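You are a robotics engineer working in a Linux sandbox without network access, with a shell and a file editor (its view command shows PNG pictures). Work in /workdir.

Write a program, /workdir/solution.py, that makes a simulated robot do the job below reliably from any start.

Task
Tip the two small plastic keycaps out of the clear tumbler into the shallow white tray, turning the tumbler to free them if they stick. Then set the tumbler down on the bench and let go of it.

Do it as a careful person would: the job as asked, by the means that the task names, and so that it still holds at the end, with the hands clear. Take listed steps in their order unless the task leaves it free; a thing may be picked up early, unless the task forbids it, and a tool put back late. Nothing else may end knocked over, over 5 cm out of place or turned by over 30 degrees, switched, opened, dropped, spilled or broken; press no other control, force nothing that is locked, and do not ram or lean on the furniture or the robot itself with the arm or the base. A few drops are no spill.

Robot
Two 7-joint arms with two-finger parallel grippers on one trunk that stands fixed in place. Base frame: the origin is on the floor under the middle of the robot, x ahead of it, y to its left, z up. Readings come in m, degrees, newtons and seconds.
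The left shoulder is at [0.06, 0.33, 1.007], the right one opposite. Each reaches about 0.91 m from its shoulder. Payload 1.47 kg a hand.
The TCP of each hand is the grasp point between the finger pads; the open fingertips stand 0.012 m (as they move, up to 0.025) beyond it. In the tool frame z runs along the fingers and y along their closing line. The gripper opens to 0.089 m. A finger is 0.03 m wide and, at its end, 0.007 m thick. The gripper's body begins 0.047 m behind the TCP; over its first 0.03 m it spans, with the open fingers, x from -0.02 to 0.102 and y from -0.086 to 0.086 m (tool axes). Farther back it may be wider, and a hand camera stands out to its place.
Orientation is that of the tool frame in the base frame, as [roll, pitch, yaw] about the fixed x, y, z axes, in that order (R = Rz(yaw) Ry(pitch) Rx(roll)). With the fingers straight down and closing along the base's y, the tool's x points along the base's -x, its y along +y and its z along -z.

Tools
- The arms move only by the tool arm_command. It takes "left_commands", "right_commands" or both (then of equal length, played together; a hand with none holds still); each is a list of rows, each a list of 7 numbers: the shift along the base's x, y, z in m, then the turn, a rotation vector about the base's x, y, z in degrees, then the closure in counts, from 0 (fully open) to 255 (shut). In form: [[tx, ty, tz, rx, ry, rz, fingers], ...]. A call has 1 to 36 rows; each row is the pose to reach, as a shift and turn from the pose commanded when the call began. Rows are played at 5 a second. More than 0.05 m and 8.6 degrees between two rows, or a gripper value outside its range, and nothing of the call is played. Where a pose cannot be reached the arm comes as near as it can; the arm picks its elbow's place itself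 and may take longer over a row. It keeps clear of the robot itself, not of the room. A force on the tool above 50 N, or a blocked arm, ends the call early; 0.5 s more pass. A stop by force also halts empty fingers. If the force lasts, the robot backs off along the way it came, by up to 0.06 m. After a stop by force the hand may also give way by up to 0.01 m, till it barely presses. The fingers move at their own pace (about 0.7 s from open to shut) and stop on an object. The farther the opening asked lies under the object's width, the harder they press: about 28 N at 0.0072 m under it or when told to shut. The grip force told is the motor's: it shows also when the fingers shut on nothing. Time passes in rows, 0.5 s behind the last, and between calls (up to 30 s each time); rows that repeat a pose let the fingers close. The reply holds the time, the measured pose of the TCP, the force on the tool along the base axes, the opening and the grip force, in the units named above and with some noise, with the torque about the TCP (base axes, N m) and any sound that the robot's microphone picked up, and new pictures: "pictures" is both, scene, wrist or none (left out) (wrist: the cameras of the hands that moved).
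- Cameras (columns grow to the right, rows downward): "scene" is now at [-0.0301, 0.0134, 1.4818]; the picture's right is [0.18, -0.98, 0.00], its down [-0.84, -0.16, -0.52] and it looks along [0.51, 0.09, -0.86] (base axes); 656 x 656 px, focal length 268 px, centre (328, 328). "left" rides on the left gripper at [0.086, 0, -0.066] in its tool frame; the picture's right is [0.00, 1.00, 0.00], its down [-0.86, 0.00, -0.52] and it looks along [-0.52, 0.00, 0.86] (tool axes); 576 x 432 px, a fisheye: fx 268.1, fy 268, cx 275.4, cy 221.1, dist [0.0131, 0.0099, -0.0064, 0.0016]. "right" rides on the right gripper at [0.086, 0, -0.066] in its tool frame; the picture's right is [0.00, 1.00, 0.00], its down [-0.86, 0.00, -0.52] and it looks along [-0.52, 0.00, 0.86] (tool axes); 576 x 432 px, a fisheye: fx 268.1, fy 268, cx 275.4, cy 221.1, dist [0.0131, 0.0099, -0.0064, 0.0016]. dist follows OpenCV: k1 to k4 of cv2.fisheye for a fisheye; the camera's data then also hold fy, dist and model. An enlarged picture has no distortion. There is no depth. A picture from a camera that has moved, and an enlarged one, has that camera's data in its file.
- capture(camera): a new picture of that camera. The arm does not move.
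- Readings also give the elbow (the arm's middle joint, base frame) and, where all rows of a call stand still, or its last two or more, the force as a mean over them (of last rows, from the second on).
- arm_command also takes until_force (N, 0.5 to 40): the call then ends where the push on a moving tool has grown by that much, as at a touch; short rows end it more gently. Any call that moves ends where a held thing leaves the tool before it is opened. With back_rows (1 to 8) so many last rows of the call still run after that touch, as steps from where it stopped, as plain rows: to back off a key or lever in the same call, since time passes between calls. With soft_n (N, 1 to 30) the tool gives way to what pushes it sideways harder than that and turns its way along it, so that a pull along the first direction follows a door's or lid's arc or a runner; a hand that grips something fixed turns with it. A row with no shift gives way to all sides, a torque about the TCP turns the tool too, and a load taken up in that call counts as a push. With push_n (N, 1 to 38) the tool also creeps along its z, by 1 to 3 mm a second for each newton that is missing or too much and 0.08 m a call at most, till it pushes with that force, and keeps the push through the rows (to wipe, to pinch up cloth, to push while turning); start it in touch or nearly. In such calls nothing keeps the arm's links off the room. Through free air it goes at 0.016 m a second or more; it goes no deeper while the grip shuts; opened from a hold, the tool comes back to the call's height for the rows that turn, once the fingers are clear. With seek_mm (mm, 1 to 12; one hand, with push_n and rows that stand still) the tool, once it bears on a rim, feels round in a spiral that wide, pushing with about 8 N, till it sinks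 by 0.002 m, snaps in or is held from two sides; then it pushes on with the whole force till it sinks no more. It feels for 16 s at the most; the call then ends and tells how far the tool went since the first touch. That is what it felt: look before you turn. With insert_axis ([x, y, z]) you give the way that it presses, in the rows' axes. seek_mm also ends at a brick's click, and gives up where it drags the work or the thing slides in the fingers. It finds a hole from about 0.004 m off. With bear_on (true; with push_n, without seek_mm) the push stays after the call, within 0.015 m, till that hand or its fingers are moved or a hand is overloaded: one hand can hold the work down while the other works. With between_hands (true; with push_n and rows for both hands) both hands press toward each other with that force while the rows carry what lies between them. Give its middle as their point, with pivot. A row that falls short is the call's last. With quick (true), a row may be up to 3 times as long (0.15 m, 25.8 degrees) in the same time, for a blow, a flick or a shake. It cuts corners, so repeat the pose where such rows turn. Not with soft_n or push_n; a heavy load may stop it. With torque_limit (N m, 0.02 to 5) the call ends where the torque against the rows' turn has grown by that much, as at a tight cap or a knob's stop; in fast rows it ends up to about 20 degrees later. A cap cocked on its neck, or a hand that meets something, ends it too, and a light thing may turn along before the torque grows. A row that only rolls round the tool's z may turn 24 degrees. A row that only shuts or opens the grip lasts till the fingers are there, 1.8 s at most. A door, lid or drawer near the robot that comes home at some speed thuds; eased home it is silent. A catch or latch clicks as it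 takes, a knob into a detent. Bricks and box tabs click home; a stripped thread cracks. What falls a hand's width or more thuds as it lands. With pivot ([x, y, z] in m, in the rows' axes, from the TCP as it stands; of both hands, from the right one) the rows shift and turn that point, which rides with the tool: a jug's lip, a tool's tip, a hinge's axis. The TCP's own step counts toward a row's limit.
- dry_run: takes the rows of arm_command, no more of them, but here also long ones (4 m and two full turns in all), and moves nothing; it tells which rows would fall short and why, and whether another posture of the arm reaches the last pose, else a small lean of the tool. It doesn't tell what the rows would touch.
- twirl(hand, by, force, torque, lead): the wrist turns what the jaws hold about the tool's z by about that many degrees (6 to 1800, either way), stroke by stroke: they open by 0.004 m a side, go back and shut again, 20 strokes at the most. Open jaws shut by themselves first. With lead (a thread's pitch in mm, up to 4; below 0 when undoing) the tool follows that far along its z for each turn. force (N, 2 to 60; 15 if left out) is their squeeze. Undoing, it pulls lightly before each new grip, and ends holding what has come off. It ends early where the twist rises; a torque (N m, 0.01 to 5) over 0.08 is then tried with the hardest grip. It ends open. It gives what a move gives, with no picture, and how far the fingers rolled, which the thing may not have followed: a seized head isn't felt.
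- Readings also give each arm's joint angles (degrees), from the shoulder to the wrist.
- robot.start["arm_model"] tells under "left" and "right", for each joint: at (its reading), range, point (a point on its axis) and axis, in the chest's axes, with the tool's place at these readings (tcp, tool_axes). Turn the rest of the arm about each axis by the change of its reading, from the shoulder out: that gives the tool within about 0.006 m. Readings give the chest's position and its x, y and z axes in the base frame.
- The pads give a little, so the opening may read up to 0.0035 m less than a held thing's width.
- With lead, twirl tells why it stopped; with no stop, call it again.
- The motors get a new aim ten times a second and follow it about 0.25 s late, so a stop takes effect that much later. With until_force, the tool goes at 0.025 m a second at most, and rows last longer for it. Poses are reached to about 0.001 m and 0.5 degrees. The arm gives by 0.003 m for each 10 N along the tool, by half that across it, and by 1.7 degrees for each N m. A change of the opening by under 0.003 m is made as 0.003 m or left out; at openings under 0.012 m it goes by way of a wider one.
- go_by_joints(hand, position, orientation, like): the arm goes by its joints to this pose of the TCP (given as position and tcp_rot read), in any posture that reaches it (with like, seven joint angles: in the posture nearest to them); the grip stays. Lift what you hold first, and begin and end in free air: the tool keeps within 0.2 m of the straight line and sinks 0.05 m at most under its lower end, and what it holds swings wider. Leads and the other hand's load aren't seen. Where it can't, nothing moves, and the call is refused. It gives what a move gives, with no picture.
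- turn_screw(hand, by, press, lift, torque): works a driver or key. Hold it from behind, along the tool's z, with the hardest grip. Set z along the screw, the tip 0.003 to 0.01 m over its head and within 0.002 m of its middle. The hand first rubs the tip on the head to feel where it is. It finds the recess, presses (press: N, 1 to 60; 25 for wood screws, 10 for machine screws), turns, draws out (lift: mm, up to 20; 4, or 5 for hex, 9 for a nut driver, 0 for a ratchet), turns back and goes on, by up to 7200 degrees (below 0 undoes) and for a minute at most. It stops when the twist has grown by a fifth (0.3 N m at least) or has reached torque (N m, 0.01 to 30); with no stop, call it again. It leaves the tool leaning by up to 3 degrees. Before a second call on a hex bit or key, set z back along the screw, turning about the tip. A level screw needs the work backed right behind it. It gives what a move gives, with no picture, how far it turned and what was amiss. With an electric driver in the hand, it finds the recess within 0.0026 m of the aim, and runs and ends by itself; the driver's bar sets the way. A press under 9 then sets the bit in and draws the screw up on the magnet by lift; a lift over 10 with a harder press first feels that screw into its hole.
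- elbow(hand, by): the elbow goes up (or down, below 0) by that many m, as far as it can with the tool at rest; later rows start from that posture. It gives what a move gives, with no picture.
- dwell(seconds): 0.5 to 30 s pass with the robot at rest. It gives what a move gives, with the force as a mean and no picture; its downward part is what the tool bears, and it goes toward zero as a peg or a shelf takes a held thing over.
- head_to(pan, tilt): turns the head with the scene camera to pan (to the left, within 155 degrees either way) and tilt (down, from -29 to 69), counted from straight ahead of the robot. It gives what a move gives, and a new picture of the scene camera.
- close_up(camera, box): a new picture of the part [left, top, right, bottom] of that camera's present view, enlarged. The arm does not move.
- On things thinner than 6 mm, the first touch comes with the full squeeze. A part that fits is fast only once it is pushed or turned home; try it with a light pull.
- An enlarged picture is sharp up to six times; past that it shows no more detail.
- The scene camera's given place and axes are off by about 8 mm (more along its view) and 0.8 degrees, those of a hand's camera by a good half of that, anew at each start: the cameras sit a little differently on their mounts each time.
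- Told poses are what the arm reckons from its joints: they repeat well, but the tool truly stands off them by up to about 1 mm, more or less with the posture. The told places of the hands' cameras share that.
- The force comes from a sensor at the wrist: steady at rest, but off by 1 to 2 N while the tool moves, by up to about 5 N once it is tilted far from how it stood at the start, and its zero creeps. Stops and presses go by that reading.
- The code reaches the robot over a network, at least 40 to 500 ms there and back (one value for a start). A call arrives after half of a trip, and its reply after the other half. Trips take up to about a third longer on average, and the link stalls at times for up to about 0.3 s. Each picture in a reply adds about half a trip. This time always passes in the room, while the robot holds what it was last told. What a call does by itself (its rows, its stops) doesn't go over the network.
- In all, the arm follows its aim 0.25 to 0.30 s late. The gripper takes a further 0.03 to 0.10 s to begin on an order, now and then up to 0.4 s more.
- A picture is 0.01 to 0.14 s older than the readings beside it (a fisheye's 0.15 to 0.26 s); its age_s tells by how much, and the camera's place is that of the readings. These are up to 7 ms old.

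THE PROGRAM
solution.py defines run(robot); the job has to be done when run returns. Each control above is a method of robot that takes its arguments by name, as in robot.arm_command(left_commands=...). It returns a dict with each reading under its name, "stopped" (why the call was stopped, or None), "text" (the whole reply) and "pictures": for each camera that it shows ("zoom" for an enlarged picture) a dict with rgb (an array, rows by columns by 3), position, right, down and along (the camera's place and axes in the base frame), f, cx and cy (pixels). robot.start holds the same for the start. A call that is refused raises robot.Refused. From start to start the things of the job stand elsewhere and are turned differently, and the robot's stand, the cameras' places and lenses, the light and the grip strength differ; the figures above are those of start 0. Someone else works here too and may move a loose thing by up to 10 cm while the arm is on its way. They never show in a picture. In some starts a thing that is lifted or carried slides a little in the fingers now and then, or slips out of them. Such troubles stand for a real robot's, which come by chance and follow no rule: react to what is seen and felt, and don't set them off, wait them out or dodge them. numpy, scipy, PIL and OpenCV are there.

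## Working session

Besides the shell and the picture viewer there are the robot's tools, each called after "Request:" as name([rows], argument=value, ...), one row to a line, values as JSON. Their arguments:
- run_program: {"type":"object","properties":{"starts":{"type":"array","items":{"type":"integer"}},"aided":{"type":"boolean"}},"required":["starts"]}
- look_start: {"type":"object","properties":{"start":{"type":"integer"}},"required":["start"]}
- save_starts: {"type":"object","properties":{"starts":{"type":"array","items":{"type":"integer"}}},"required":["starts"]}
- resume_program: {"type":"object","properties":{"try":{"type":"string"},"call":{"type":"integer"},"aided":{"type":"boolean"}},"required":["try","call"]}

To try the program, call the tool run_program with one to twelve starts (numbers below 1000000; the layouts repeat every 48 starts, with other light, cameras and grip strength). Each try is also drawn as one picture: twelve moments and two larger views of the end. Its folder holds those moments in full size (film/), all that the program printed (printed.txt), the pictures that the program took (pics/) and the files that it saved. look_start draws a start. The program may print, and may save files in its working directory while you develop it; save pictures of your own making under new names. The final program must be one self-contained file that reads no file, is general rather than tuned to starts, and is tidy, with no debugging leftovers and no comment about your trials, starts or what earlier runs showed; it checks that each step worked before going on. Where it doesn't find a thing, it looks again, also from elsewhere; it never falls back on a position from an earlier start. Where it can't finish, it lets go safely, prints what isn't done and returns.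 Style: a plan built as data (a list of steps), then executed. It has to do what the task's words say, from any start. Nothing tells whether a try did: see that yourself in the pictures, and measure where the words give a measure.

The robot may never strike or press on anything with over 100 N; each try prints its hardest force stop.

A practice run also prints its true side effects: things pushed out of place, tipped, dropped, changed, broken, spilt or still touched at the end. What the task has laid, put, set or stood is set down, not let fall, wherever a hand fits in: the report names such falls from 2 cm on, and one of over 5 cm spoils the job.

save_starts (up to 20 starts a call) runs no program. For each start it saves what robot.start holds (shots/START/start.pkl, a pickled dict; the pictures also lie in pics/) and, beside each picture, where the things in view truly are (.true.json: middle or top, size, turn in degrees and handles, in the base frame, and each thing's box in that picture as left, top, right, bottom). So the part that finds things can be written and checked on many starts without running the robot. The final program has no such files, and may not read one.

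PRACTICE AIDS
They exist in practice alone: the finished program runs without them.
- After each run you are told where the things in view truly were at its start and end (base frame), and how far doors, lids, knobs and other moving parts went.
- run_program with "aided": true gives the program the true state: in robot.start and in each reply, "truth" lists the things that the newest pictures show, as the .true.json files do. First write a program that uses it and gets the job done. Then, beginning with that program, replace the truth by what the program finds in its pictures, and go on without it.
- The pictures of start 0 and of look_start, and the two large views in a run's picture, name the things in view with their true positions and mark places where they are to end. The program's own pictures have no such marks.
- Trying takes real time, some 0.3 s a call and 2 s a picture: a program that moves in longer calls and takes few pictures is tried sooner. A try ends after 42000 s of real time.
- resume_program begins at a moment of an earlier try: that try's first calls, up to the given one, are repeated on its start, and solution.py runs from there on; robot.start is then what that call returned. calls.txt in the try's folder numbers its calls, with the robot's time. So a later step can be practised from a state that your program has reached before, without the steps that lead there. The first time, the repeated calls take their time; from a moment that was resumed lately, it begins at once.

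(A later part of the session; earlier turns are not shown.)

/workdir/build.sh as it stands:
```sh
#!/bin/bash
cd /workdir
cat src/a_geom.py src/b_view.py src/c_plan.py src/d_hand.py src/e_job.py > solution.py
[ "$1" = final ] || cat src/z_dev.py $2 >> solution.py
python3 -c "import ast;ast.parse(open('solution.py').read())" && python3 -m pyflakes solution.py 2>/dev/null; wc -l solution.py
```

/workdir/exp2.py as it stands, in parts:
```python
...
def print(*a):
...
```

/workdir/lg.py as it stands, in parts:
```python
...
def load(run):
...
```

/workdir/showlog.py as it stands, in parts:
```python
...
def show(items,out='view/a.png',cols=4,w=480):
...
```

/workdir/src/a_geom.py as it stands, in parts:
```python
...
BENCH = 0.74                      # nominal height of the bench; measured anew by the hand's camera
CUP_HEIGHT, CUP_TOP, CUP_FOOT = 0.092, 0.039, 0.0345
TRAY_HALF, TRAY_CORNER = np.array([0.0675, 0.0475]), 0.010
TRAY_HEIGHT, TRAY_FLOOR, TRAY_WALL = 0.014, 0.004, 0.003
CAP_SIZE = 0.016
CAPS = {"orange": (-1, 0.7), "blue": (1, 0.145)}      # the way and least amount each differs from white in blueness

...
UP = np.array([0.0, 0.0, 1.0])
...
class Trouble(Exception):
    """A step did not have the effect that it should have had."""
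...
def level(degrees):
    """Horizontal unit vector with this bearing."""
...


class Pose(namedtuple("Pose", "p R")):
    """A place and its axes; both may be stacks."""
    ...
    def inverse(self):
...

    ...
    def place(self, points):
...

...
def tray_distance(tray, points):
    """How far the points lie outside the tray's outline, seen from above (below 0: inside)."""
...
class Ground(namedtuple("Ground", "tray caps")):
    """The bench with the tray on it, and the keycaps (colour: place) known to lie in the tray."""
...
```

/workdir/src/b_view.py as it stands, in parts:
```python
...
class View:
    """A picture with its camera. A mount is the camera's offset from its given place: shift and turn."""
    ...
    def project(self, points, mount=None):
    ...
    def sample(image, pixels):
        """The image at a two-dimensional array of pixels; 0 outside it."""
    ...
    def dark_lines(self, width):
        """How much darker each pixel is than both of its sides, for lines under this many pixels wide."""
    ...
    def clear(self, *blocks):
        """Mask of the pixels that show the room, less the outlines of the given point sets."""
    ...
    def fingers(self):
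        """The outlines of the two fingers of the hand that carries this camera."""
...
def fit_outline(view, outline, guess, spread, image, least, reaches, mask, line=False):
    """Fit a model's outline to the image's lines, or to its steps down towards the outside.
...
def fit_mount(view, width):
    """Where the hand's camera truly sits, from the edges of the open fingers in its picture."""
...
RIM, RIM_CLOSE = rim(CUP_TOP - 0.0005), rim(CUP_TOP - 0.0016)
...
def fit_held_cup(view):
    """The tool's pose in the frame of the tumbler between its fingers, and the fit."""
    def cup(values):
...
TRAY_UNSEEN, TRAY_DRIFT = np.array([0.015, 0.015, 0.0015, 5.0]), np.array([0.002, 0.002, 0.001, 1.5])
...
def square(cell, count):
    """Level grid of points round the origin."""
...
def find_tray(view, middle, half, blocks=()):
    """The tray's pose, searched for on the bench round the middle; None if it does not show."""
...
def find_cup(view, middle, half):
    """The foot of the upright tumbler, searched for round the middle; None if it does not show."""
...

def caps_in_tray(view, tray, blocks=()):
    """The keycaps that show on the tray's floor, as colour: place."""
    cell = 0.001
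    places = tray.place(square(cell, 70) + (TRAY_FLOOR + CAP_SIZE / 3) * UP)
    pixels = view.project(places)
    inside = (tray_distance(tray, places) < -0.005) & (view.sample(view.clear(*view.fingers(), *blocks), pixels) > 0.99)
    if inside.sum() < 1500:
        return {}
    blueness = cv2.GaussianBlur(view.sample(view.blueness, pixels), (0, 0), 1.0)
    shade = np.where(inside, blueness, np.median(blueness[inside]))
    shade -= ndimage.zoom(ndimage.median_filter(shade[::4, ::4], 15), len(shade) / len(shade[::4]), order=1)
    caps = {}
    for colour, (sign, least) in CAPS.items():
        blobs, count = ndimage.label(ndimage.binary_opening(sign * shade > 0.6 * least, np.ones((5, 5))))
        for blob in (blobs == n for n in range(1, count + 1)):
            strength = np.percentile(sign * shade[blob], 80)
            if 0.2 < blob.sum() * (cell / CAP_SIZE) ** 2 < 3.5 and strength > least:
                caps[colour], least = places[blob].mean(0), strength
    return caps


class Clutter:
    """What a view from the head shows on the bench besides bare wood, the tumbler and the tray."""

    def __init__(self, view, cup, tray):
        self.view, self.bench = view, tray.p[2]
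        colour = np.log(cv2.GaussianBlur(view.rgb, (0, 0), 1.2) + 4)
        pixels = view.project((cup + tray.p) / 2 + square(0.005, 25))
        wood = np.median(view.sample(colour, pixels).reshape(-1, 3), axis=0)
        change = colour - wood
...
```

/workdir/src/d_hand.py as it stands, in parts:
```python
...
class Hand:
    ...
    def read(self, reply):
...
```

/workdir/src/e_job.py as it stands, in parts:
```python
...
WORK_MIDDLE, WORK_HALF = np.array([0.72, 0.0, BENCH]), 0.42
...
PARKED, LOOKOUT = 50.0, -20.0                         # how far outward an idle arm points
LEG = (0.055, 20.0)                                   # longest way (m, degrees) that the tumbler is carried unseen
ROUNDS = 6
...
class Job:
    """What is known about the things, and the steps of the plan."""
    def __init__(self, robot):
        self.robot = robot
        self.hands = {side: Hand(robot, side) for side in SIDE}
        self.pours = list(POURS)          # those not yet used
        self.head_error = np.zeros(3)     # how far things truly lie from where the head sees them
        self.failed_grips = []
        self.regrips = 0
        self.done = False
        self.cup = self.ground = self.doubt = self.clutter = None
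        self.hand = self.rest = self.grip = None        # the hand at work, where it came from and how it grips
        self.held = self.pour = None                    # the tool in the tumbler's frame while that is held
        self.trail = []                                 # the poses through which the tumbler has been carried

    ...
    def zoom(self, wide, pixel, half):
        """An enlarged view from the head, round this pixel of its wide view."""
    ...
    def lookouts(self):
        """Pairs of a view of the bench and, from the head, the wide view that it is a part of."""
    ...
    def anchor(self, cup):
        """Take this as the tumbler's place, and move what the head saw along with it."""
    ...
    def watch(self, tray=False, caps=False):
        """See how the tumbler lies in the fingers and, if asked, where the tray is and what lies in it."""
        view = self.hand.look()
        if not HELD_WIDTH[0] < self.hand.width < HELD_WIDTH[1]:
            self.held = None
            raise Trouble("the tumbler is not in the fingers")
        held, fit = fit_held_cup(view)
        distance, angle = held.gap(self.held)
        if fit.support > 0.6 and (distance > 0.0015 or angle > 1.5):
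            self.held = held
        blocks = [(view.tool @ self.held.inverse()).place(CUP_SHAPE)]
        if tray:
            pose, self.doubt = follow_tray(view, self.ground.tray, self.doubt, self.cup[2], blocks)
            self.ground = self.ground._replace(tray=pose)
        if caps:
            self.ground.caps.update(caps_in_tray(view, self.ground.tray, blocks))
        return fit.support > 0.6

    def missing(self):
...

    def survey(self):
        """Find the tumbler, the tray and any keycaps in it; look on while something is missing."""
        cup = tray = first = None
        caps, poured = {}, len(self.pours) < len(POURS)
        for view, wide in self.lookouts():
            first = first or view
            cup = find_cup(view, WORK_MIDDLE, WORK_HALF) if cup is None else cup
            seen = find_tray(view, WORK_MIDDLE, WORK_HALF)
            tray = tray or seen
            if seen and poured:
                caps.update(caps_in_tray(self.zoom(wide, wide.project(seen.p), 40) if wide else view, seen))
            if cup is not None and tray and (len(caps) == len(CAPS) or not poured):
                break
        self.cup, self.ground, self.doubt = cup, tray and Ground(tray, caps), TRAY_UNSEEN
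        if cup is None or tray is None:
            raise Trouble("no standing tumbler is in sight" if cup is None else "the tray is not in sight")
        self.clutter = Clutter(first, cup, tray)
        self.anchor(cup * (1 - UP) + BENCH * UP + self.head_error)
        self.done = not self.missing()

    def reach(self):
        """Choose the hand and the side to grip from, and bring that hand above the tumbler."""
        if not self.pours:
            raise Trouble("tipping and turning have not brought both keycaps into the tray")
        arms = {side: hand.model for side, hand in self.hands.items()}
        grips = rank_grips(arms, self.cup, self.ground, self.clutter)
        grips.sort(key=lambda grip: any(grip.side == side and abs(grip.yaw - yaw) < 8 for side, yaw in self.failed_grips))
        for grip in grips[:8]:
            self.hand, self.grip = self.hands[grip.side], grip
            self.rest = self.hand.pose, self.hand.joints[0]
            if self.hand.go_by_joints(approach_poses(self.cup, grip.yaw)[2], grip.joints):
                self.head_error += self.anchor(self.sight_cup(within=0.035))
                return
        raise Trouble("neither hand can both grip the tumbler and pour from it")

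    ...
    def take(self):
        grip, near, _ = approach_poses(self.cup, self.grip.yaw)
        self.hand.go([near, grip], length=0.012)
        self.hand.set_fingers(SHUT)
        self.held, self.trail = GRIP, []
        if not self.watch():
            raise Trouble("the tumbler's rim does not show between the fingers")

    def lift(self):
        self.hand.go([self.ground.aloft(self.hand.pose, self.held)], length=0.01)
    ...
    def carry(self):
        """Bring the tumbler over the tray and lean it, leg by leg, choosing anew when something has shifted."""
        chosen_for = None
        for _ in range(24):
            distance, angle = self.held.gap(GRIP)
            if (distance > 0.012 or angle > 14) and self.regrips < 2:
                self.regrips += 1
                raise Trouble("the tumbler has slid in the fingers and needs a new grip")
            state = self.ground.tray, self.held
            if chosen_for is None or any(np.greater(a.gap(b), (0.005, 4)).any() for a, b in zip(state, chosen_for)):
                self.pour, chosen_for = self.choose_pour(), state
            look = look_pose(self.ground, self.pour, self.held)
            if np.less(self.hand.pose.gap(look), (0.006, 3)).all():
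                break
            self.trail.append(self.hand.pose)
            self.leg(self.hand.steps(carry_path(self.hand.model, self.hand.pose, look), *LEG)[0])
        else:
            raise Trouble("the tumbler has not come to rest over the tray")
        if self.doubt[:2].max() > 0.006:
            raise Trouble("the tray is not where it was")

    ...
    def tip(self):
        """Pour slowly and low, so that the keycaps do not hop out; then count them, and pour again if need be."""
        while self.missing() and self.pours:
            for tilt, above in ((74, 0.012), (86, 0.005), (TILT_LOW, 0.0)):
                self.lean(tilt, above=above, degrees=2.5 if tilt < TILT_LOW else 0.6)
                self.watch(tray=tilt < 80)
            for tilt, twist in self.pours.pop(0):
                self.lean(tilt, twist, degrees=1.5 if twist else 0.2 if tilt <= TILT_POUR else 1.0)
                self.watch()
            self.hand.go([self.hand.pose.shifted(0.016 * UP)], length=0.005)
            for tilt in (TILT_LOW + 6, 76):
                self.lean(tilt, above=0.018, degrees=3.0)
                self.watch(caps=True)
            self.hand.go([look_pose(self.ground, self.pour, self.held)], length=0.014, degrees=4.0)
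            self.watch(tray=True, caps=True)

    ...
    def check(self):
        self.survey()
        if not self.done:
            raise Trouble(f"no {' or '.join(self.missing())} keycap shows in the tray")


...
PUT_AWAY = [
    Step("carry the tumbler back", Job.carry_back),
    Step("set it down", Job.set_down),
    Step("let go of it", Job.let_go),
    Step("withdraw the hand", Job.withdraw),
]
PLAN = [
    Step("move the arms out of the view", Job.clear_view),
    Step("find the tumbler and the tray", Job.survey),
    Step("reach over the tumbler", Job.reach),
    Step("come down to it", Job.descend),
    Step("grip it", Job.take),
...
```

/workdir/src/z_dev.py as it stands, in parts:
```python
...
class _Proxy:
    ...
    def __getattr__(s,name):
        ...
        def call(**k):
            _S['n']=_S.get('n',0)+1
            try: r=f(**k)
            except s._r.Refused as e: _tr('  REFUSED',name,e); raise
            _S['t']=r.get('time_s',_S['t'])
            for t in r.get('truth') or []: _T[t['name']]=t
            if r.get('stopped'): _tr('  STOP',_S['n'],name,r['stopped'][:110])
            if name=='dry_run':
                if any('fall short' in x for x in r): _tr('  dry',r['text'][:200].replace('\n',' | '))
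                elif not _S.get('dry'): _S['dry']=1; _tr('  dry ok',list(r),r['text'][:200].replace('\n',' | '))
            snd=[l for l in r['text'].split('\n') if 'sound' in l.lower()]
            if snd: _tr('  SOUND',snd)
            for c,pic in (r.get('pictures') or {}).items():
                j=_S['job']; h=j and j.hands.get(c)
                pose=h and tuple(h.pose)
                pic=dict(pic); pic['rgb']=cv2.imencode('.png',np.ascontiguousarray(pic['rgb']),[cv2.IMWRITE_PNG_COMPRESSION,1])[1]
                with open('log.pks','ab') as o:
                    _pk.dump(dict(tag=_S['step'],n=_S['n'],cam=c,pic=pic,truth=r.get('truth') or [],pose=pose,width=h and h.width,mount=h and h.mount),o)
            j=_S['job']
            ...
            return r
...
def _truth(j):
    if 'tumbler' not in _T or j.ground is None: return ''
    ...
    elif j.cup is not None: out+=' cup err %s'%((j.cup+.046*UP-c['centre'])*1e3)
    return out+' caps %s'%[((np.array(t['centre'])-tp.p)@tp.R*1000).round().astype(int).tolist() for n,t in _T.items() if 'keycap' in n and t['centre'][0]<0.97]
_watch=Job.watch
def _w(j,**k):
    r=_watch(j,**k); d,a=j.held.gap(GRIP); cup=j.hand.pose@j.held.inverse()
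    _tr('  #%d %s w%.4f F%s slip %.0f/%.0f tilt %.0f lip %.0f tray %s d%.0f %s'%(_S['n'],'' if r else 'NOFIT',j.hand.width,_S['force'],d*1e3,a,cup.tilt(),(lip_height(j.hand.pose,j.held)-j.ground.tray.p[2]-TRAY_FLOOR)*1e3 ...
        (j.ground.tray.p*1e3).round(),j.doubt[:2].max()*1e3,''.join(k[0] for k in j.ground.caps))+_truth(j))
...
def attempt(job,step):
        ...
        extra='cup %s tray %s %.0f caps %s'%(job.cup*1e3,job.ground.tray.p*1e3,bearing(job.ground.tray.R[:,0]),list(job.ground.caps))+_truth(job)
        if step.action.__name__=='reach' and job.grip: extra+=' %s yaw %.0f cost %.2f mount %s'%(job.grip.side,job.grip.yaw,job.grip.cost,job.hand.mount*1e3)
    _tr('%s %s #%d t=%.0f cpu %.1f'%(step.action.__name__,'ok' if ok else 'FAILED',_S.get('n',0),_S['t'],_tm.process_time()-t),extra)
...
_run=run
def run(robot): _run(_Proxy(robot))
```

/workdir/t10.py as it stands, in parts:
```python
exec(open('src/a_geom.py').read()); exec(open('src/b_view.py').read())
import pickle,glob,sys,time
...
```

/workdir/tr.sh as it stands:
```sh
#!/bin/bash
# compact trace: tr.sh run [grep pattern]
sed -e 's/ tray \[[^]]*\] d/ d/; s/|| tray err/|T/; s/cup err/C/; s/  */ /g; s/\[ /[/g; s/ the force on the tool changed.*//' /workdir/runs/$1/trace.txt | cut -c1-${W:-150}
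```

```bash
cd /workdir && python3 - <<'EOF'
p='src/b_view.py'; s=open(p).read()
old=s[s.index("def caps_in_tray"):s.index("class Clutter")]
new='''CAP_GRID = square(0.001, 70) + CAP_SIZE / 3 * UP


def find_caps(view, places, inside, contrasts):
    """The keycaps that stand out from the floor at those of the places that are inside, as colour: place."""
    if inside.sum() < 1500:
        return {}
    blueness = cv2.GaussianBlur(view.sample(view.blueness, view.project(places)), (0, 0), 1.0)
    shade = np.where(inside, blueness, np.median(blueness[inside]))
    shade -= ndimage.zoom(ndimage.median_filter(shade[::4, ::4], 15), len(shade) / len(shade[::4]), order=1)
    caps = {}
    for colour, contrast in contrasts.items():
        blobs, count = ndimage.label(ndimage.binary_opening(shade / contrast > 0.6, np.ones((5, 5))))
        best = 1.0
        for blob in (blobs == n for n in range(1, count + 1)):
            strength = np.percentile(shade[blob] / contrast, 80)
            if 50 < blob.sum() < 900 and strength > best:
                caps[colour], best = places[blob].mean(0), strength
    return caps


def caps_in_tray(view, tray, blocks=()):
    places = tray.place(CAP_GRID + TRAY_FLOOR * UP)
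    visible = view.sample(view.clear(*view.fingers(), *blocks), view.project(places)) > 0.99
    return find_caps(view, places, visible & (tray_distance(tray, places) < -0.005), ON_WHITE)


def caps_in_cup(view, cup):
    """The keycaps on the bottom of a tumbler that has bare wood below it."""
    return find_caps(view, cup.place(CAP_GRID + CUP_FLOOR * UP), np.linalg.norm(CAP_GRID, axis=-1) < CUP_FOOT - 0.005, ON_WOOD)


'''
s=s.replace(old,new); open(p,'w').write(s)
p='src/a_geom.py'; s=open(p).read()
i=s.index('CAPS = {'); j=s.index('\n',i)
s=s[:i]+'''
# The keycaps, and by how much each is at least bluer than the tray and than the bench.
CAPS = ("orange", "blue")
ON_WHITE, ON_WOOD = {"orange": -0.7, "blue": 0.145}, {"orange": -0.4, "blue": 0.4}'''+s[j:]
s=s.replace("CUP_HEIGHT, CUP_TOP, CUP_FOOT = 0.092, 0.039, 0.0345","CUP_HEIGHT, CUP_TOP, CUP_FOOT, CUP_FLOOR = 0.092, 0.039, 0.0345, 0.012")
open(p,'w').write(s)
EOF
cat > t11.py <<'EOF'
exec(open('src/a_geom.py').read()); exec(open('src/b_view.py').read())
import pickle,glob,sys,time
from lg import load,show
np.set_printoptions(precision=2,suppress=True,linewidth=200)
def margin(v,cup,col):
    global ON_WOOD
    keep=ON_WOOD; best=0
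    for c in np.arange(0.1,1.6,0.05):
        ON_WOOD={col:c*np.sign(keep[col])}
        if col in caps_in_cup(v,cup): best=c
    ON_WOOD=keep; return best
for f in sorted(glob.glob('runs/00[45]_*/log.pkl')):
    log=pickle.load(open(f,'rb')); out=f[9:17]
    for e in log:
        tag=e['tag']
        if tag not in('high','shut','lifted','back','down'): continue
        v=View(e['pic'],e['pose'] and Pose(*e['pose']))
        if tag=='high': mount=fit_mount(v,e['width']).values; continue
        v.mount=mount; cup=v.tool@fit_held_cup(v)[0].inverse()
        out+=' %s %.2f %.2f'%(tag,margin(v,cup,'orange'),margin(v,cup,'blue'))
    print(out)
EOF
python3 t11.py
```

```text
start0/l shut 1.05 0.70 lifted 1.05 0.70 back 0.00 0.00 down 0.00 0.10
start15/ shut 1.15 0.70 lifted 1.25 0.70 back 0.00 0.00 down 0.00 0.00
start2/l shut 1.15 0.70 lifted 1.15 0.70 back 0.00 0.00 down 0.00 0.00
start7/l shut 0.95 0.75 lifted 1.05 0.75 back 0.00 0.00 down 0.00 0.00
start1/l shut 1.00 0.65 lifted 1.05 0.65 back 0.00 0.00 down 0.00 0.00
start10/ shut 0.85 0.70 lifted 0.95 0.60 back 0.00 0.00 down 0.00 0.00
start3/l shut 1.10 0.70 lifted 1.10 0.70 back 0.00 0.00 down 0.00 0.10
start4/l shut 1.00 0.70 lifted 1.05 0.70 back 0.00 0.00 down 0.00 0.00
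start5/l shut 1.00 0.65 lifted 1.00 0.65 back 0.10 0.40 down 0.10 0.40
start6/l shut 1.15 0.65 lifted 1.15 0.70 back 0.00 0.00 down 0.00 0.00
start8/l shut 0.95 0.75 lifted 0.95 0.75 back 0.00 0.00 down 0.00 0.00
start9/l shut 1.10 0.65 lifted 1.10 0.70 back 0.00 0.00 down 0.00 0.00
```

```bash
cd /workdir && python3 - <<'EOF'
def sub(p,*pairs):
    s=open(p).read()
    for a,b in zip(pairs[::2],pairs[1::2]):
        assert s.count(a)==1,(p,a,s.count(a))
        s=s.replace(a,b)
    open(p,'w').write(s)
open('ed.py','w').write('''def sub(p,*pairs):
    s=open(p).read()
    for a,b in zip(pairs[::2],pairs[1::2]):
        assert s.count(a)==1,(p,a,s.count(a))
        s=s.replace(a,b)
    open(p,'w').write(s)
def block(p,start,end,new):
    s=open(p).read(); i=s.index(start); j=s.index(end,i+1) if end else len(s)
    open(p,'w').write(s[:i]+new+s[j:])
''')
from ed import block
sub('src/a_geom.py','{"orange": -0.4, "blue": 0.4}','{"orange": -0.5, "blue": 0.46}')
block('src/b_view.py','def caps_in_cup','class Clutter','''def caps_in_cup(view, cup):
    """The keycaps on the bottom of a tumbler that has bare wood below it."""
    places = cup.place(CAP_GRID + CUP_FLOOR * UP)
    visible = view.sample(view.clear(), view.project(places)) > 0.99
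    return find_caps(view, places, visible & (np.linalg.norm(CAP_GRID, axis=-1) < CUP_FOOT - 0.005), ON_WOOD)


''')
p='src/e_job.py'
sub(p,'LEG = (0.055, 20.0) ','LEG = (0.042, 18.0) ',
'''        self.done = False
''','''        self.tipped = self.over = False   # whether a pour has been made; whether nothing more is to be tried
''',
'''        self.held = None
            raise Trouble("the tumbler is not in the fingers")''' [8:],'''self.held = None
            self.ground.caps.clear()
            raise Trouble("the tumbler is not in the fingers")''',
'''        return fit.support > 0.6
''','''        return view, fit.support > 0.6
''',
'''        if not self.watch():''','''        if not self.watch()[1]:''',
'''        if not self.pours:
            raise Trouble("tipping and turning have not brought both keycaps into the tray")
''','',
'(distance > 0.012 or angle > 14)','(distance > 0.02 or angle > 18)',
'''            for tilt, twist in self.pours.pop(0):''','''            self.tipped = True
            for tilt, twist in self.pours.pop(0):''',
'''            self.watch()
            if self.held is held:
                break
''','''            view, _ = self.watch()
            if self.held is held:
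                break
        left = caps_in_cup(view, view.tool @ self.held.inverse())
        for colour in left:
            self.ground.caps.pop(colour, None)
        if self.tipped and not left:
            self.pours = []
''',
'''        if not self.done:
            raise Trouble(f"no''','''        if self.missing():
            raise Trouble(f"no''')
block(p,'    def survey','    def reach','''    def survey(self):
        """Find the tumbler, the tray and any keycaps in it; look on while something is missing."""
        cup = tray = first = None
        caps, counted = {}, self.ground.caps if self.ground else {}
        for view, wide in self.lookouts():
            first = first or view
            cup = find_cup(view, WORK_MIDDLE, WORK_HALF) if cup is None else cup
            seen = find_tray(view, WORK_MIDDLE, WORK_HALF)
            tray = tray or seen
            if seen and self.tipped:
                caps.update(caps_in_tray(self.zoom(wide, wide.project(seen.p), 40) if wide else view, seen))
            if caps:
                # From the head, one keycap may hide the other, which the hand's camera has counted.
                caps = {**counted, **caps}
            if cup is not None and tray and (len(caps) == len(CAPS) or not self.tipped):
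                break
        self.cup, self.ground, self.doubt = cup, tray and Ground(tray, caps), TRAY_UNSEEN
        if cup is None or tray is None:
            raise Trouble("no standing tumbler is in sight" if cup is None else "the tray is not in sight")
        self.clutter = Clutter(first, cup, tray)
        self.anchor(cup * (1 - UP) + BENCH * UP + self.head_error)
        self.over = not (self.missing() and self.pours)

''')
block(p,'def run(robot)',None,'''def run(robot):
    """Go through the plan; after a failed step, put the tumbler away safely and begin again."""
    job = Job(robot)
    for _ in range(ROUNDS):
        if not all(attempt(job, step) for step in PLAN if not job.over):
            for step in PUT_AWAY:
                attempt(job, step)
    for colour in job.missing():
        print(f"Not done: the {colour} keycap is not seen in the tray.")
    if job.cup is None:
        print("Not done: the tumbler is not seen standing on the bench.")
    elif not job.missing():
        print("Done: both keycaps lie in the tray and the tumbler stands on the bench.")
''')
sub('src/z_dev.py',"for t in r.get('truth') or []: _T[t['name']]=t",
"""for t in r.get('truth') or []: _T[t['name']]=t
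            if r.get('pictures'): _S['caps']=[t for t in r.get('truth') or [] if 'keycap' in t['name'] and t['centre'][0]<0.97]""",
"for n,t in _T.items() if 'keycap' in n and t['centre'][0]<0.97]","for t in _S['caps']]",
"'' if r else 'NOFIT'","'' if r[1] else 'NOFIT'","=='reach' and job.grip:","=='reach' and job.hand:")
EOF
python3 t11.py | sed -n 9p; ./build.sh dev
cat > sm.py <<'EOF'
import sys,re,glob
for d in sorted(glob.glob(f'/workdir/runs/{sys.argv[1]}_*'),key=lambda s:int(s.split('start')[-1])):
    L=open(d+'/trace.txt').read().split('\n'); out=[]; last=(0,0); step=None; steps=[]
    for i,l in enumerate(L):
        m=re.search(r'#(\d+) (NOFIT)? w(\S+) .*slip (\d+)/(\d+) tilt (\d+)',l)
        if m:
            s=(int(m[4]),int(m[5]))
            if abs(s[0]-last[0])>3 or abs(s[1]-last[1])>3: out.append(f'slip{s[0]}/{s[1]}@{m[1]}t{m[6]}'); last=s
            if m[2]: out.append('NOFIT@'+m[1])
        if l.startswith('reach ok'):
            last=(0,0); m=re.search(r'(left|right) yaw (\S+) cost (\S+)',l); out.append(f'{m[1][0].upper()}{m[2]}c{m[3]}')
        if 'FAILED' in l: out.append(l.split(' t=')[0].replace(' ','_'))
        if 'SOUND' in l or 'REFUSED' in l: out.append(l.strip()[:60])
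        if l.startswith('  STOP') and not L[i+1].startswith('set_down'): out.append('STOP'+l.split()[1])
        if l.startswith('  dry ') and 'ok' not in l[:9]: out.append('dry')
    fell=[]
    for l in L:
        m=re.search(r'tilt (\d+) caps (\[.*\])',l)
        if m and int(m[1])>85:
            n=sum(c[2]<19 for c in eval(m[2]))
            while len(fell)<n: fell.append(m[1])
    print(d.split('start')[-1],' '.join(out),'fell',','.join(fell))
EOF
```

```text
start5/l shut 1.00 0.65 lifted 1.00 0.65 back 0.10 0.40 down 0.10 0.40
1141 solution.py
```

Request:
run_program(starts=[48,49,50,51,52,53,54,55,56,57,58,63], aided=true)

```text
start 48: the program ran to its end; ended at 135 s after 86 calls; force stops 0; side effects: none; picture: runs/009_start48/film.png
truly, at the start (base frame, m): tumbler middle [0.7, 0.12, 0.786], turned 180.0 degrees; weighing tray middle [0.658, -0.042, 0.747], turned 164.0 degrees
truly, at the end (base frame, m): tumbler middle [0.698, 0.121, 0.786], turned 171.0 degrees; weighing tray middle [0.658, -0.042, 0.747], turned 164.0 degrees; spare keycap middle [0.658, -0.039, 0.751], turned -26.0 degrees; spare keycap middle [0.673, -0.042, 0.751], turned -53.0 degrees
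truly, parts that move: charger lid turns from 0 (shut) to 110 (open) degrees: -0 at the start, -0 to -0 on the way, -0 at the end
Done: both keycaps lie in the tray and the tumbler stands on the bench.

start 49: the program ran to its end; ended at 138 s after 90 calls; force stops 0; side effects: none; picture: runs/009_start49/film.png
truly, at the start (base frame, m): tumbler middle [0.7, 0.07, 0.786], turned 180.0 degrees; weighing tray middle [0.582, -0.108, 0.747], turned -72.0 degrees
truly, at the end (base frame, m): tumbler middle [0.699, 0.07, 0.786], turned -176.0 degrees; weighing tray middle [0.582, -0.108, 0.747], turned -72.0 degrees; spare keycap middle [0.585, -0.123, 0.749], turned -62.0 degrees; spare keycap middle [0.592, -0.138, 0.749], turned 129.0 degrees
truly, parts that move: charger lid turns from 0 (shut) to 110 (open) degrees: -0 at the start, -0 to -0 on the way, -0 at the end; small computer's power button slides from 0 (shut) to 2 (open) mm: -0 at the start, -0 to -0 on the way, -0 at the end
Done: both keycaps lie in the tray and the tumbler stands on the bench.

start 50: the program ran to its end; ended at 138 s after 102 calls; force stops 0; side effects: none; picture: runs/009_start50/film.png
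truly, at the start (base frame, m): tumbler middle [0.75, 0.17, 0.786], turned 180.0 degrees; weighing tray middle [0.695, -0.224, 0.747], turned 7.0 degrees
truly, at the end (base frame, m): tumbler middle [0.749, 0.171, 0.786], turned -175.0 degrees; weighing tray middle [0.695, -0.224, 0.747], turned 7.0 degrees; spare keycap middle [0.689, -0.228, 0.751], turned 136.0 degrees; spare keycap middle [0.671, -0.235, 0.749], turned 126.0 degrees
truly, parts that move: charger lid turns from 0 (shut) to 110 (open) degrees: -0 at the start, -0 to -0 on the way, -0 at the end; small computer's power button slides from 0 (shut) to 2 (open) mm: -0 at the start, -0 to -0 on the way, -0 at the end; ink pad lid turns from 0 (shut) to 178 (open) degrees: 178 at the start, 178 to 178 on the way, 178 at the end
Done: both keycaps lie in the tray and the tumbler stands on the bench.

start 51: the program ran to its end; ended at 141 s after 98 calls; force stops 0; side effects: none; picture: runs/009_start51/film.png
truly, at the start (base frame, m): tumbler middle [0.7, 0.07, 0.786], turned 180.0 degrees; weighing tray middle [0.662, -0.247, 0.747], turned -53.0 degrees
truly, at the end (base frame, m): tumbler middle [0.7, 0.07, 0.786], turned 177.0 degrees; weighing tray middle [0.662, -0.247, 0.747], turned -53.0 degrees; spare keycap middle [0.649, -0.252, 0.749], turned -69.0 degrees; spare keycap middle [0.667, -0.268, 0.749], turned 101.0 degrees
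truly, parts that move: charger lid turns from 0 (shut) to 110 (open) degrees: -0 at the start, -0 to -0 on the way, -0 at the end; small computer's power button slides from 0 (shut) to 2 (open) mm: -0 at the start, -0 to -0 on the way, -0 at the end; ink pad lid turns from 0 (shut) to 178 (open) degrees: 178 at the start, 178 to 178 on the way, 178 at the end
Done: both keycaps lie in the tray and the tumbler stands on the bench.

start 52: the program ran to its end; ended at 149 s after 122 calls; force stops 0; side effects: none; picture: runs/009_start52/film.png
truly, at the start (base frame, m): tumbler middle [0.7, 0.17, 0.786], turned 180.0 degrees; weighing tray middle [0.595, -0.163, 0.747], turned 91.0 degrees
truly, at the end (base frame, m): tumbler middle [0.701, 0.169, 0.786], turned 179.0 degrees; weighing tray middle [0.595, -0.163, 0.747], turned 91.0 degrees; spare keycap middle [0.612, -0.16, 0.749], turned 104.0 degrees; spare keycap middle [0.593, -0.153, 0.749], turned 164.0 degrees
truly, parts that move: small computer's power button slides from 0 (shut) to 2 (open) mm: -0 at the start, -0 to -0 on the way, -0 at the end; ink pad lid turns from 0 (shut) to 178 (open) degrees: 178 at the start, 178 to 178 on the way, 178 at the end; charger lid turns from 0 (shut) to 110 (open) degrees: -0 at the start, -0 to -0 on the way, -0 at the end
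Done: both keycaps lie in the tray and the tumbler stands on the bench.

start 53: the program ran to its end; ended at 133 s after 94 calls; force stops 0; side effects: none; picture: runs/009_start53/film.png
truly, at the start (base frame, m): tumbler middle [0.7, 0.12, 0.786], turned 180.0 degrees; weighing tray middle [0.668, -0.03, 0.747], turned -161.0 degrees
truly, at the end (base frame, m): tumbler middle [0.7, 0.12, 0.786], turned 180.0 degrees; weighing tray middle [0.668, -0.03, 0.747], turned -161.0 degrees; spare keycap middle [0.678, -0.032, 0.751], turned 94.0 degrees; spare keycap middle [0.66, -0.012, 0.751], turned 99.0 degrees
truly, parts that move: charger lid turns from 0 (shut) to 110 (open) degrees: -0 at the start, -0 to -0 on the way, -0 at the end; small computer's power button slides from 0 (shut) to 2 (open) mm: -0 at the start, -0 to -0 on the way, -0 at the end
Done: both keycaps lie in the tray and the tumbler stands on the bench.

start 54: the program ran to its end; ended at 134 s after 98 calls; force stops 0; side effects: none; picture: runs/009_start54/film.png
truly, at the start (base frame, m): tumbler middle [0.7, 0.12, 0.786], turned 180.0 degrees; weighing tray middle [0.689, -0.187, 0.747], turned 57.0 degrees
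truly, at the end (base frame, m): tumbler middle [0.699, 0.12, 0.786], turned 179.0 degrees; weighing tray middle [0.689, -0.187, 0.747], turned 57.0 degrees; spare keycap middle [0.677, -0.188, 0.749], turned -95.0 degrees; spare keycap middle [0.706, -0.195, 0.751], turned -65.0 degrees
truly, parts that move: charger lid turns from 0 (shut) to 110 (open) degrees: -0 at the start, -0 to -0 on the way, -0 at the end; small computer's power button slides from 0 (shut) to 2 (open) mm: -0 at the start, -0 to -0 on the way, -0 at the end; ink pad lid turns from 0 (shut) to 178 (open) degrees: 178 at the start, 178 to 178 on the way, 178 at the end
Done: both keycaps lie in the tray and the tumbler stands on the bench.

start 55: the program ran to its end; ended at 127 s after 87 calls; force stops 0; side effects: none; picture: runs/009_start55/film.png
truly, at the start (base frame, m): tumbler middle [0.7, 0.07, 0.786], turned 180.0 degrees; weighing tray middle [0.842, 0.05, 0.747], turned -39.0 degrees
truly, at the end (base frame, m): tumbler middle [0.698, 0.07, 0.786], turned -176.0 degrees; weighing tray middle [0.842, 0.05, 0.747], turned -39.0 degrees; spare keycap middle [0.822, 0.078, 0.749], turned -173.0 degrees; spare keycap middle [0.854, 0.082, 0.749], turned -50.0 degrees
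truly, parts that move: charger lid turns from 0 (shut) to 110 (open) degrees: -0 at the start, -0 to -0 on the way, -0 at the end; small computer's power button slides from 0 (shut) to 2 (open) mm: -0 at the start, -0 to -0 on the way, -0 at the end
Done: both keycaps lie in the tray and the tumbler stands on the bench.

start 56: the program ran to its end; ended at 210 s after 128 calls; force stops 0; side effects: none; picture: runs/009_start56/film.png
truly, at the start (base frame, m): tumbler middle [0.7, 0.17, 0.786], turned 180.0 degrees; weighing tray middle [0.581, -0.2, 0.747], turned -8.0 degrees
truly, at the end (base frame, m): tumbler middle [0.698, 0.17, 0.786], turned -175.0 degrees; weighing tray middle [0.581, -0.2, 0.747], turned -8.0 degrees; spare keycap middle [0.589, -0.191, 0.749], turned -69.0 degrees; spare keycap middle [0.573, -0.218, 0.751], turned 27.0 degrees
truly, parts that move: charger lid turns from 0 (shut) to 110 (open) degrees: -0 at the start, -0 to -0 on the way, -0 at the end; small computer's power button slides from 0 (shut) to 2 (open) mm: -0 at the start, -0 to -0 on the way, -0 at the end
Could not carry it to the tray: the tumbler has slid in the fingers and needs a new grip.
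Done: both keycaps lie in the tray and the tumbler stands on the bench.

start 57: the program ran to its end; ended at 142 s after 94 calls; force stops 0; side effects: none; picture: runs/009_start57/film.png
truly, at the start (base frame, m): tumbler middle [0.75, 0.07, 0.786], turned 180.0 degrees; weighing tray middle [0.625, -0.098, 0.747], turned 164.0 degrees
truly, at the end (base frame, m): tumbler middle [0.748, 0.071, 0.786], turned 180.0 degrees; weighing tray middle [0.625, -0.098, 0.747], turned 164.0 degrees; spare keycap middle [0.625, -0.124, 0.751], turned -17.0 degrees; spare keycap middle [0.646, -0.118, 0.749], turned -42.0 degrees
truly, parts that move: charger lid turns from 0 (shut) to 110 (open) degrees: -0 at the start, -0 to -0 on the way, -0 at the end
Done: both keycaps lie in the tray and the tumbler stands on the bench.

start 58: the program ran to its end; ended at 172 s after 99 calls; force stops 0; side effects: none; picture: runs/009_start58/film.png
truly, at the start (base frame, m): tumbler middle [0.75, 0.12, 0.786], turned 180.0 degrees; weighing tray middle [0.687, -0.057, 0.747], turned -21.0 degrees
truly, at the end (base frame, m): tumbler middle [0.749, 0.12, 0.786], turned -178.0 degrees; weighing tray middle [0.687, -0.057, 0.747], turned -21.0 degrees; spare keycap middle [0.675, -0.075, 0.749], turned 4.0 degrees; spare keycap middle [0.689, -0.044, 0.751], turned -23.0 degrees
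truly, parts that move: charger lid turns from 0 (shut) to 110 (open) degrees: -0 at the start, -0 to -0 on the way, -0 at the end
Done: both keycaps lie in the tray and the tumbler stands on the bench.

start 63: the program ran to its end; ended at 27 s after 14 calls; force stops 0; side effects: none; picture: runs/009_start63/film.png
truly, at the start (base frame, m): tumbler middle [0.7, 0.02, 0.786], turned 180.0 degrees; weighing tray middle [0.905, -0.097, 0.747], turned -75.0 degrees
truly, at the end (base frame, m): tumbler middle [0.7, 0.02, 0.786], turned 180.0 degrees; weighing tray middle [0.905, -0.097, 0.747], turned -75.0 degrees
Could not reach over the tumbler: neither hand can both grip the tumbler and pour from it.
Could not reach over the tumbler: neither hand can both grip the tumbler and pour from it.
Could not reach over the tumbler: neither hand can both grip the tumbler and pour from it.
Could not reach over the tumbler: neither hand can both grip the tumbler and pour from it.
Could not reach over the tumbler: neither hand can both grip the tumbler and pour from it.
Could not reach over the tumbler: neither hand can both grip the tumbler and pour from it.
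Not done: the orange keycap is not seen in the tray.
Not done: the blue keycap is not seen in the tray.
```

```bash
cd /workdir && python3 sm.py 009
```

```text
48 R-9c1.00 slip4/1@28t25 slip9/1@75t1 fell 105,108
49 R-14c0.98 slip2/4@59t73 slip6/7@67t11 fell 105,105
50 L-43c1.35 slip4/2@50t98 fell 104,104
51 R-12c0.97 slip4/4@73t9 fell 107,107
52 R67c1.00 fell 107,107
53 L26c1.03 fell 102,108
54 R-10c0.99 slip3/4@75t3 fell 103,109
55 L8c1.30 slip4/1@33t58 fell 104,104
56 L31c1.06 slip24/1@15t1 carry_FAILED_#15 R-7c1.09 slip16/2@36t2 slip16/6@89t72 slip28/43@91t21 slip26/38@95t13 slip17/9@109t9 slip26/38@113t38 slip17/9@117t8 fell 104,107
57 R-15c1.01 NOFIT@15 slip5/0@48t102 fell 103,107
58 R3c1.09 fell 107,107
63 reach_FAILED_#4 reach_FAILED_#6 reach_FAILED_#8 reach_FAILED_#10 reach_FAILED_#12 reach_FAILED_#14 fell 
```

```bash
cd /workdir && ./tr.sh 009_start56 | sed 's/ caps.*//; s/|T[^C]*C/C/' | grep -E "#(87|89|91|93|95|97|109|111|113|115|117|120) " ; cat > t12.py <<'EOF'
exec(open('src/a_geom.py').read()); exec(open('src/b_view.py').read())
from lg import load,show
import sys
items=[]
for a in sys.argv[1:]:
    run,ns=a.split(':'); log=load(run)
    for e in log:
        if str(e['n']) in ns.split(','):
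            v=View(e['pic'],Pose(*e['pose'])); v.mount=e['mount']; held,fit=fit_held_cup(v)
            im=e['pic']['rgb'].copy()
            for p in v.project((v.tool@held.inverse()).place(RIM_CLOSE[0,::2])): cv2.circle(im,tuple(p.round().astype(int)),1,(255,0,0),-1)
            items.append((f"{run} #{e['n']} {fit.support:.2f} {np.round(fit.values[[0,2]]*1e3)} {np.degrees(fit.values[4]):.0f}",im))
show(items,cols=3,w=520)
EOF
python3 t12.py 009_start56:89,91,95,109,113 009_start57:15
```

```text
 #87 w0.0770 F[-0.8 0.1 -2.1] slip 16/1 tilt 98 lip 26 d0 b C [0.9 -1.1 -0.3] tilt 98
 #89 w0.0770 F[-0.3 0. -2.5] slip 16/6 tilt 72 lip 43 d0 bo C [0.6 -0.7 0.3] tilt 70
 #91 w0.0770 F[0. -0.1 -2.4] slip 28/43 tilt 21 lip 104 d0 bo C [14.8 -6.1 -12. ] tilt 57
tip ok #91 t=158 cpu 1.0 
 #93 w0.0770 F[-0.1 -0.8 -2.9] slip 28/43 tilt 0 lip 126 d1 bo C [16.9 -8.2 -5.3] tilt 35
 #95 w0.0770 F[0.7 -0.4 -3.1] slip 26/38 tilt 13 lip 124 d1 bo C [14.1 -7.9 -0.2] tilt 18
 #97 w0.0770 F[1.1 -1. -3.2] slip 26/38 tilt 30 lip 112 d2 bo C [13.5 -7.6 4.3] tilt 2
 #109 w0.0770 F[1. -0.9 -3.1] slip 17/9 tilt 9 lip 126 d1 bo C [1.8 -0.4 1.2] tilt 7
 #111 w0.0770 F[0.9 -1. -3. ] slip 17/9 tilt 9 lip 124 d1 bo C [1.2 -0.4 1.4] tilt 7
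 #113 w0.0770 F[1.5 -0.9 -3.2] slip 26/38 tilt 38 lip 101 d2 bo C [14.3 -2.6 6.2] tilt 7
 #115 w0.0770 F[0.7 -0.7 -3.2] slip 26/38 tilt 38 lip 104 d3 bo C [15. -2.5 7.2] tilt 7
 #117 w0.0770 F[0.9 -0.9 -2.9] slip 17/9 tilt 8 lip 126 d3 bo C [1.4 -0.9 0.7] tilt 7
carry_back ok #117 t=190 cpu 1.0 
 #120 w0.0770 F[0.7 -0.6 -2.9] slip 17/9 tilt 0 lip 103 d3 bo C [1.5 -0.8 0.5] tilt 2
```

View /workdir/view/a.png

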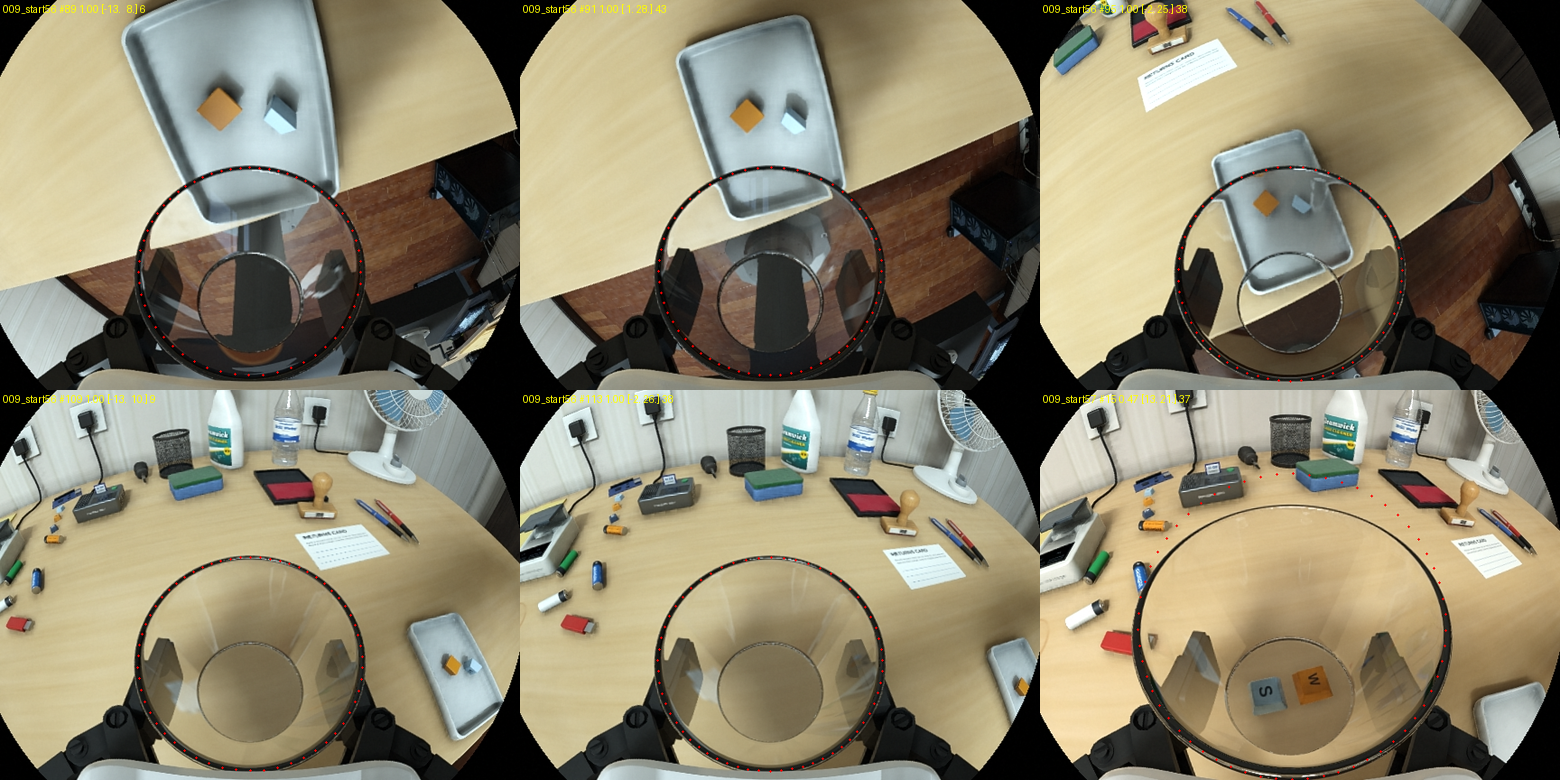

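```bash
cd /workdir && cat > t13.py <<'EOF'
exec(open('src/a_geom.py').read()); exec(open('src/b_view.py').read())
from lg import load,show
import glob
np.set_printoptions(precision=1,suppress=True,linewidth=200)
R=[]
for s in (48,49,50,51,52,53,54,55,58):
    log=load(f'009_start{s}'); es=[e for e in log if e['tag'] in('take','lift','set_down') ]
    for e in es:
        v=View(e['pic'],Pose(*e['pose'])); v.mount=e['mount']; held,fit=fit_held_cup(v)
        t=[t for t in e['truth'] if t['name']=='tumbler'][0]
        cup=v.tool@held.inverse()
        if t['tilt']>0: continue
        cup=Pose(cup.p+CUP_HEIGHT*(cup.R[:,2]-UP),np.eye(3))
        def out(x): return v.project(cup.place(np.array([x[0]*level(np.arange(0,360,4)+a)+x[1]*UP+[0,x[2],0] for a in(0,1)])))
        f=fit_outline(v,out,[.031,.012,0],[.003,.006,.001],v.dark_lines(7),.04,(12,8,4,3),v.clear(),line=True)
        R.append(np.r_[f.values*1e3,f.support*10,f.seen*10]); 
print(np.array(R)[::2]); print(np.median(R,0),np.std(R,0))
im=v.dark_lines(7); show([('a',e['pic']['rgb']),('b',np.repeat((np.clip(im/.3,0,1)*255).astype(np.uint8)[...,None],3,2))],cols=2,w=576)
EOF
python3 t13.py
```

```text
[[32.1 13.2  0.3  4.1  7.7]
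 [32.5 11.1  0.2  8.3  7.7]
 [32.3 12.1  0.5  6.4  8.1]
 [32.8 10.3  0.1  8.6  7.2]
 [33.  10.3  0.4  7.9  7.3]
 [33.  10.5  0.5  7.7  8.7]
 [31.7 14.7  0.1  7.   9.6]
 [32.7 11.2  0.5  7.6  8.4]
 [31.8 13.6 -0.   8.4  7.1]]
[32.1 12.1  0.3  6.4  7.8] [0.5 1.6 0.2 1.5 0.8]
```

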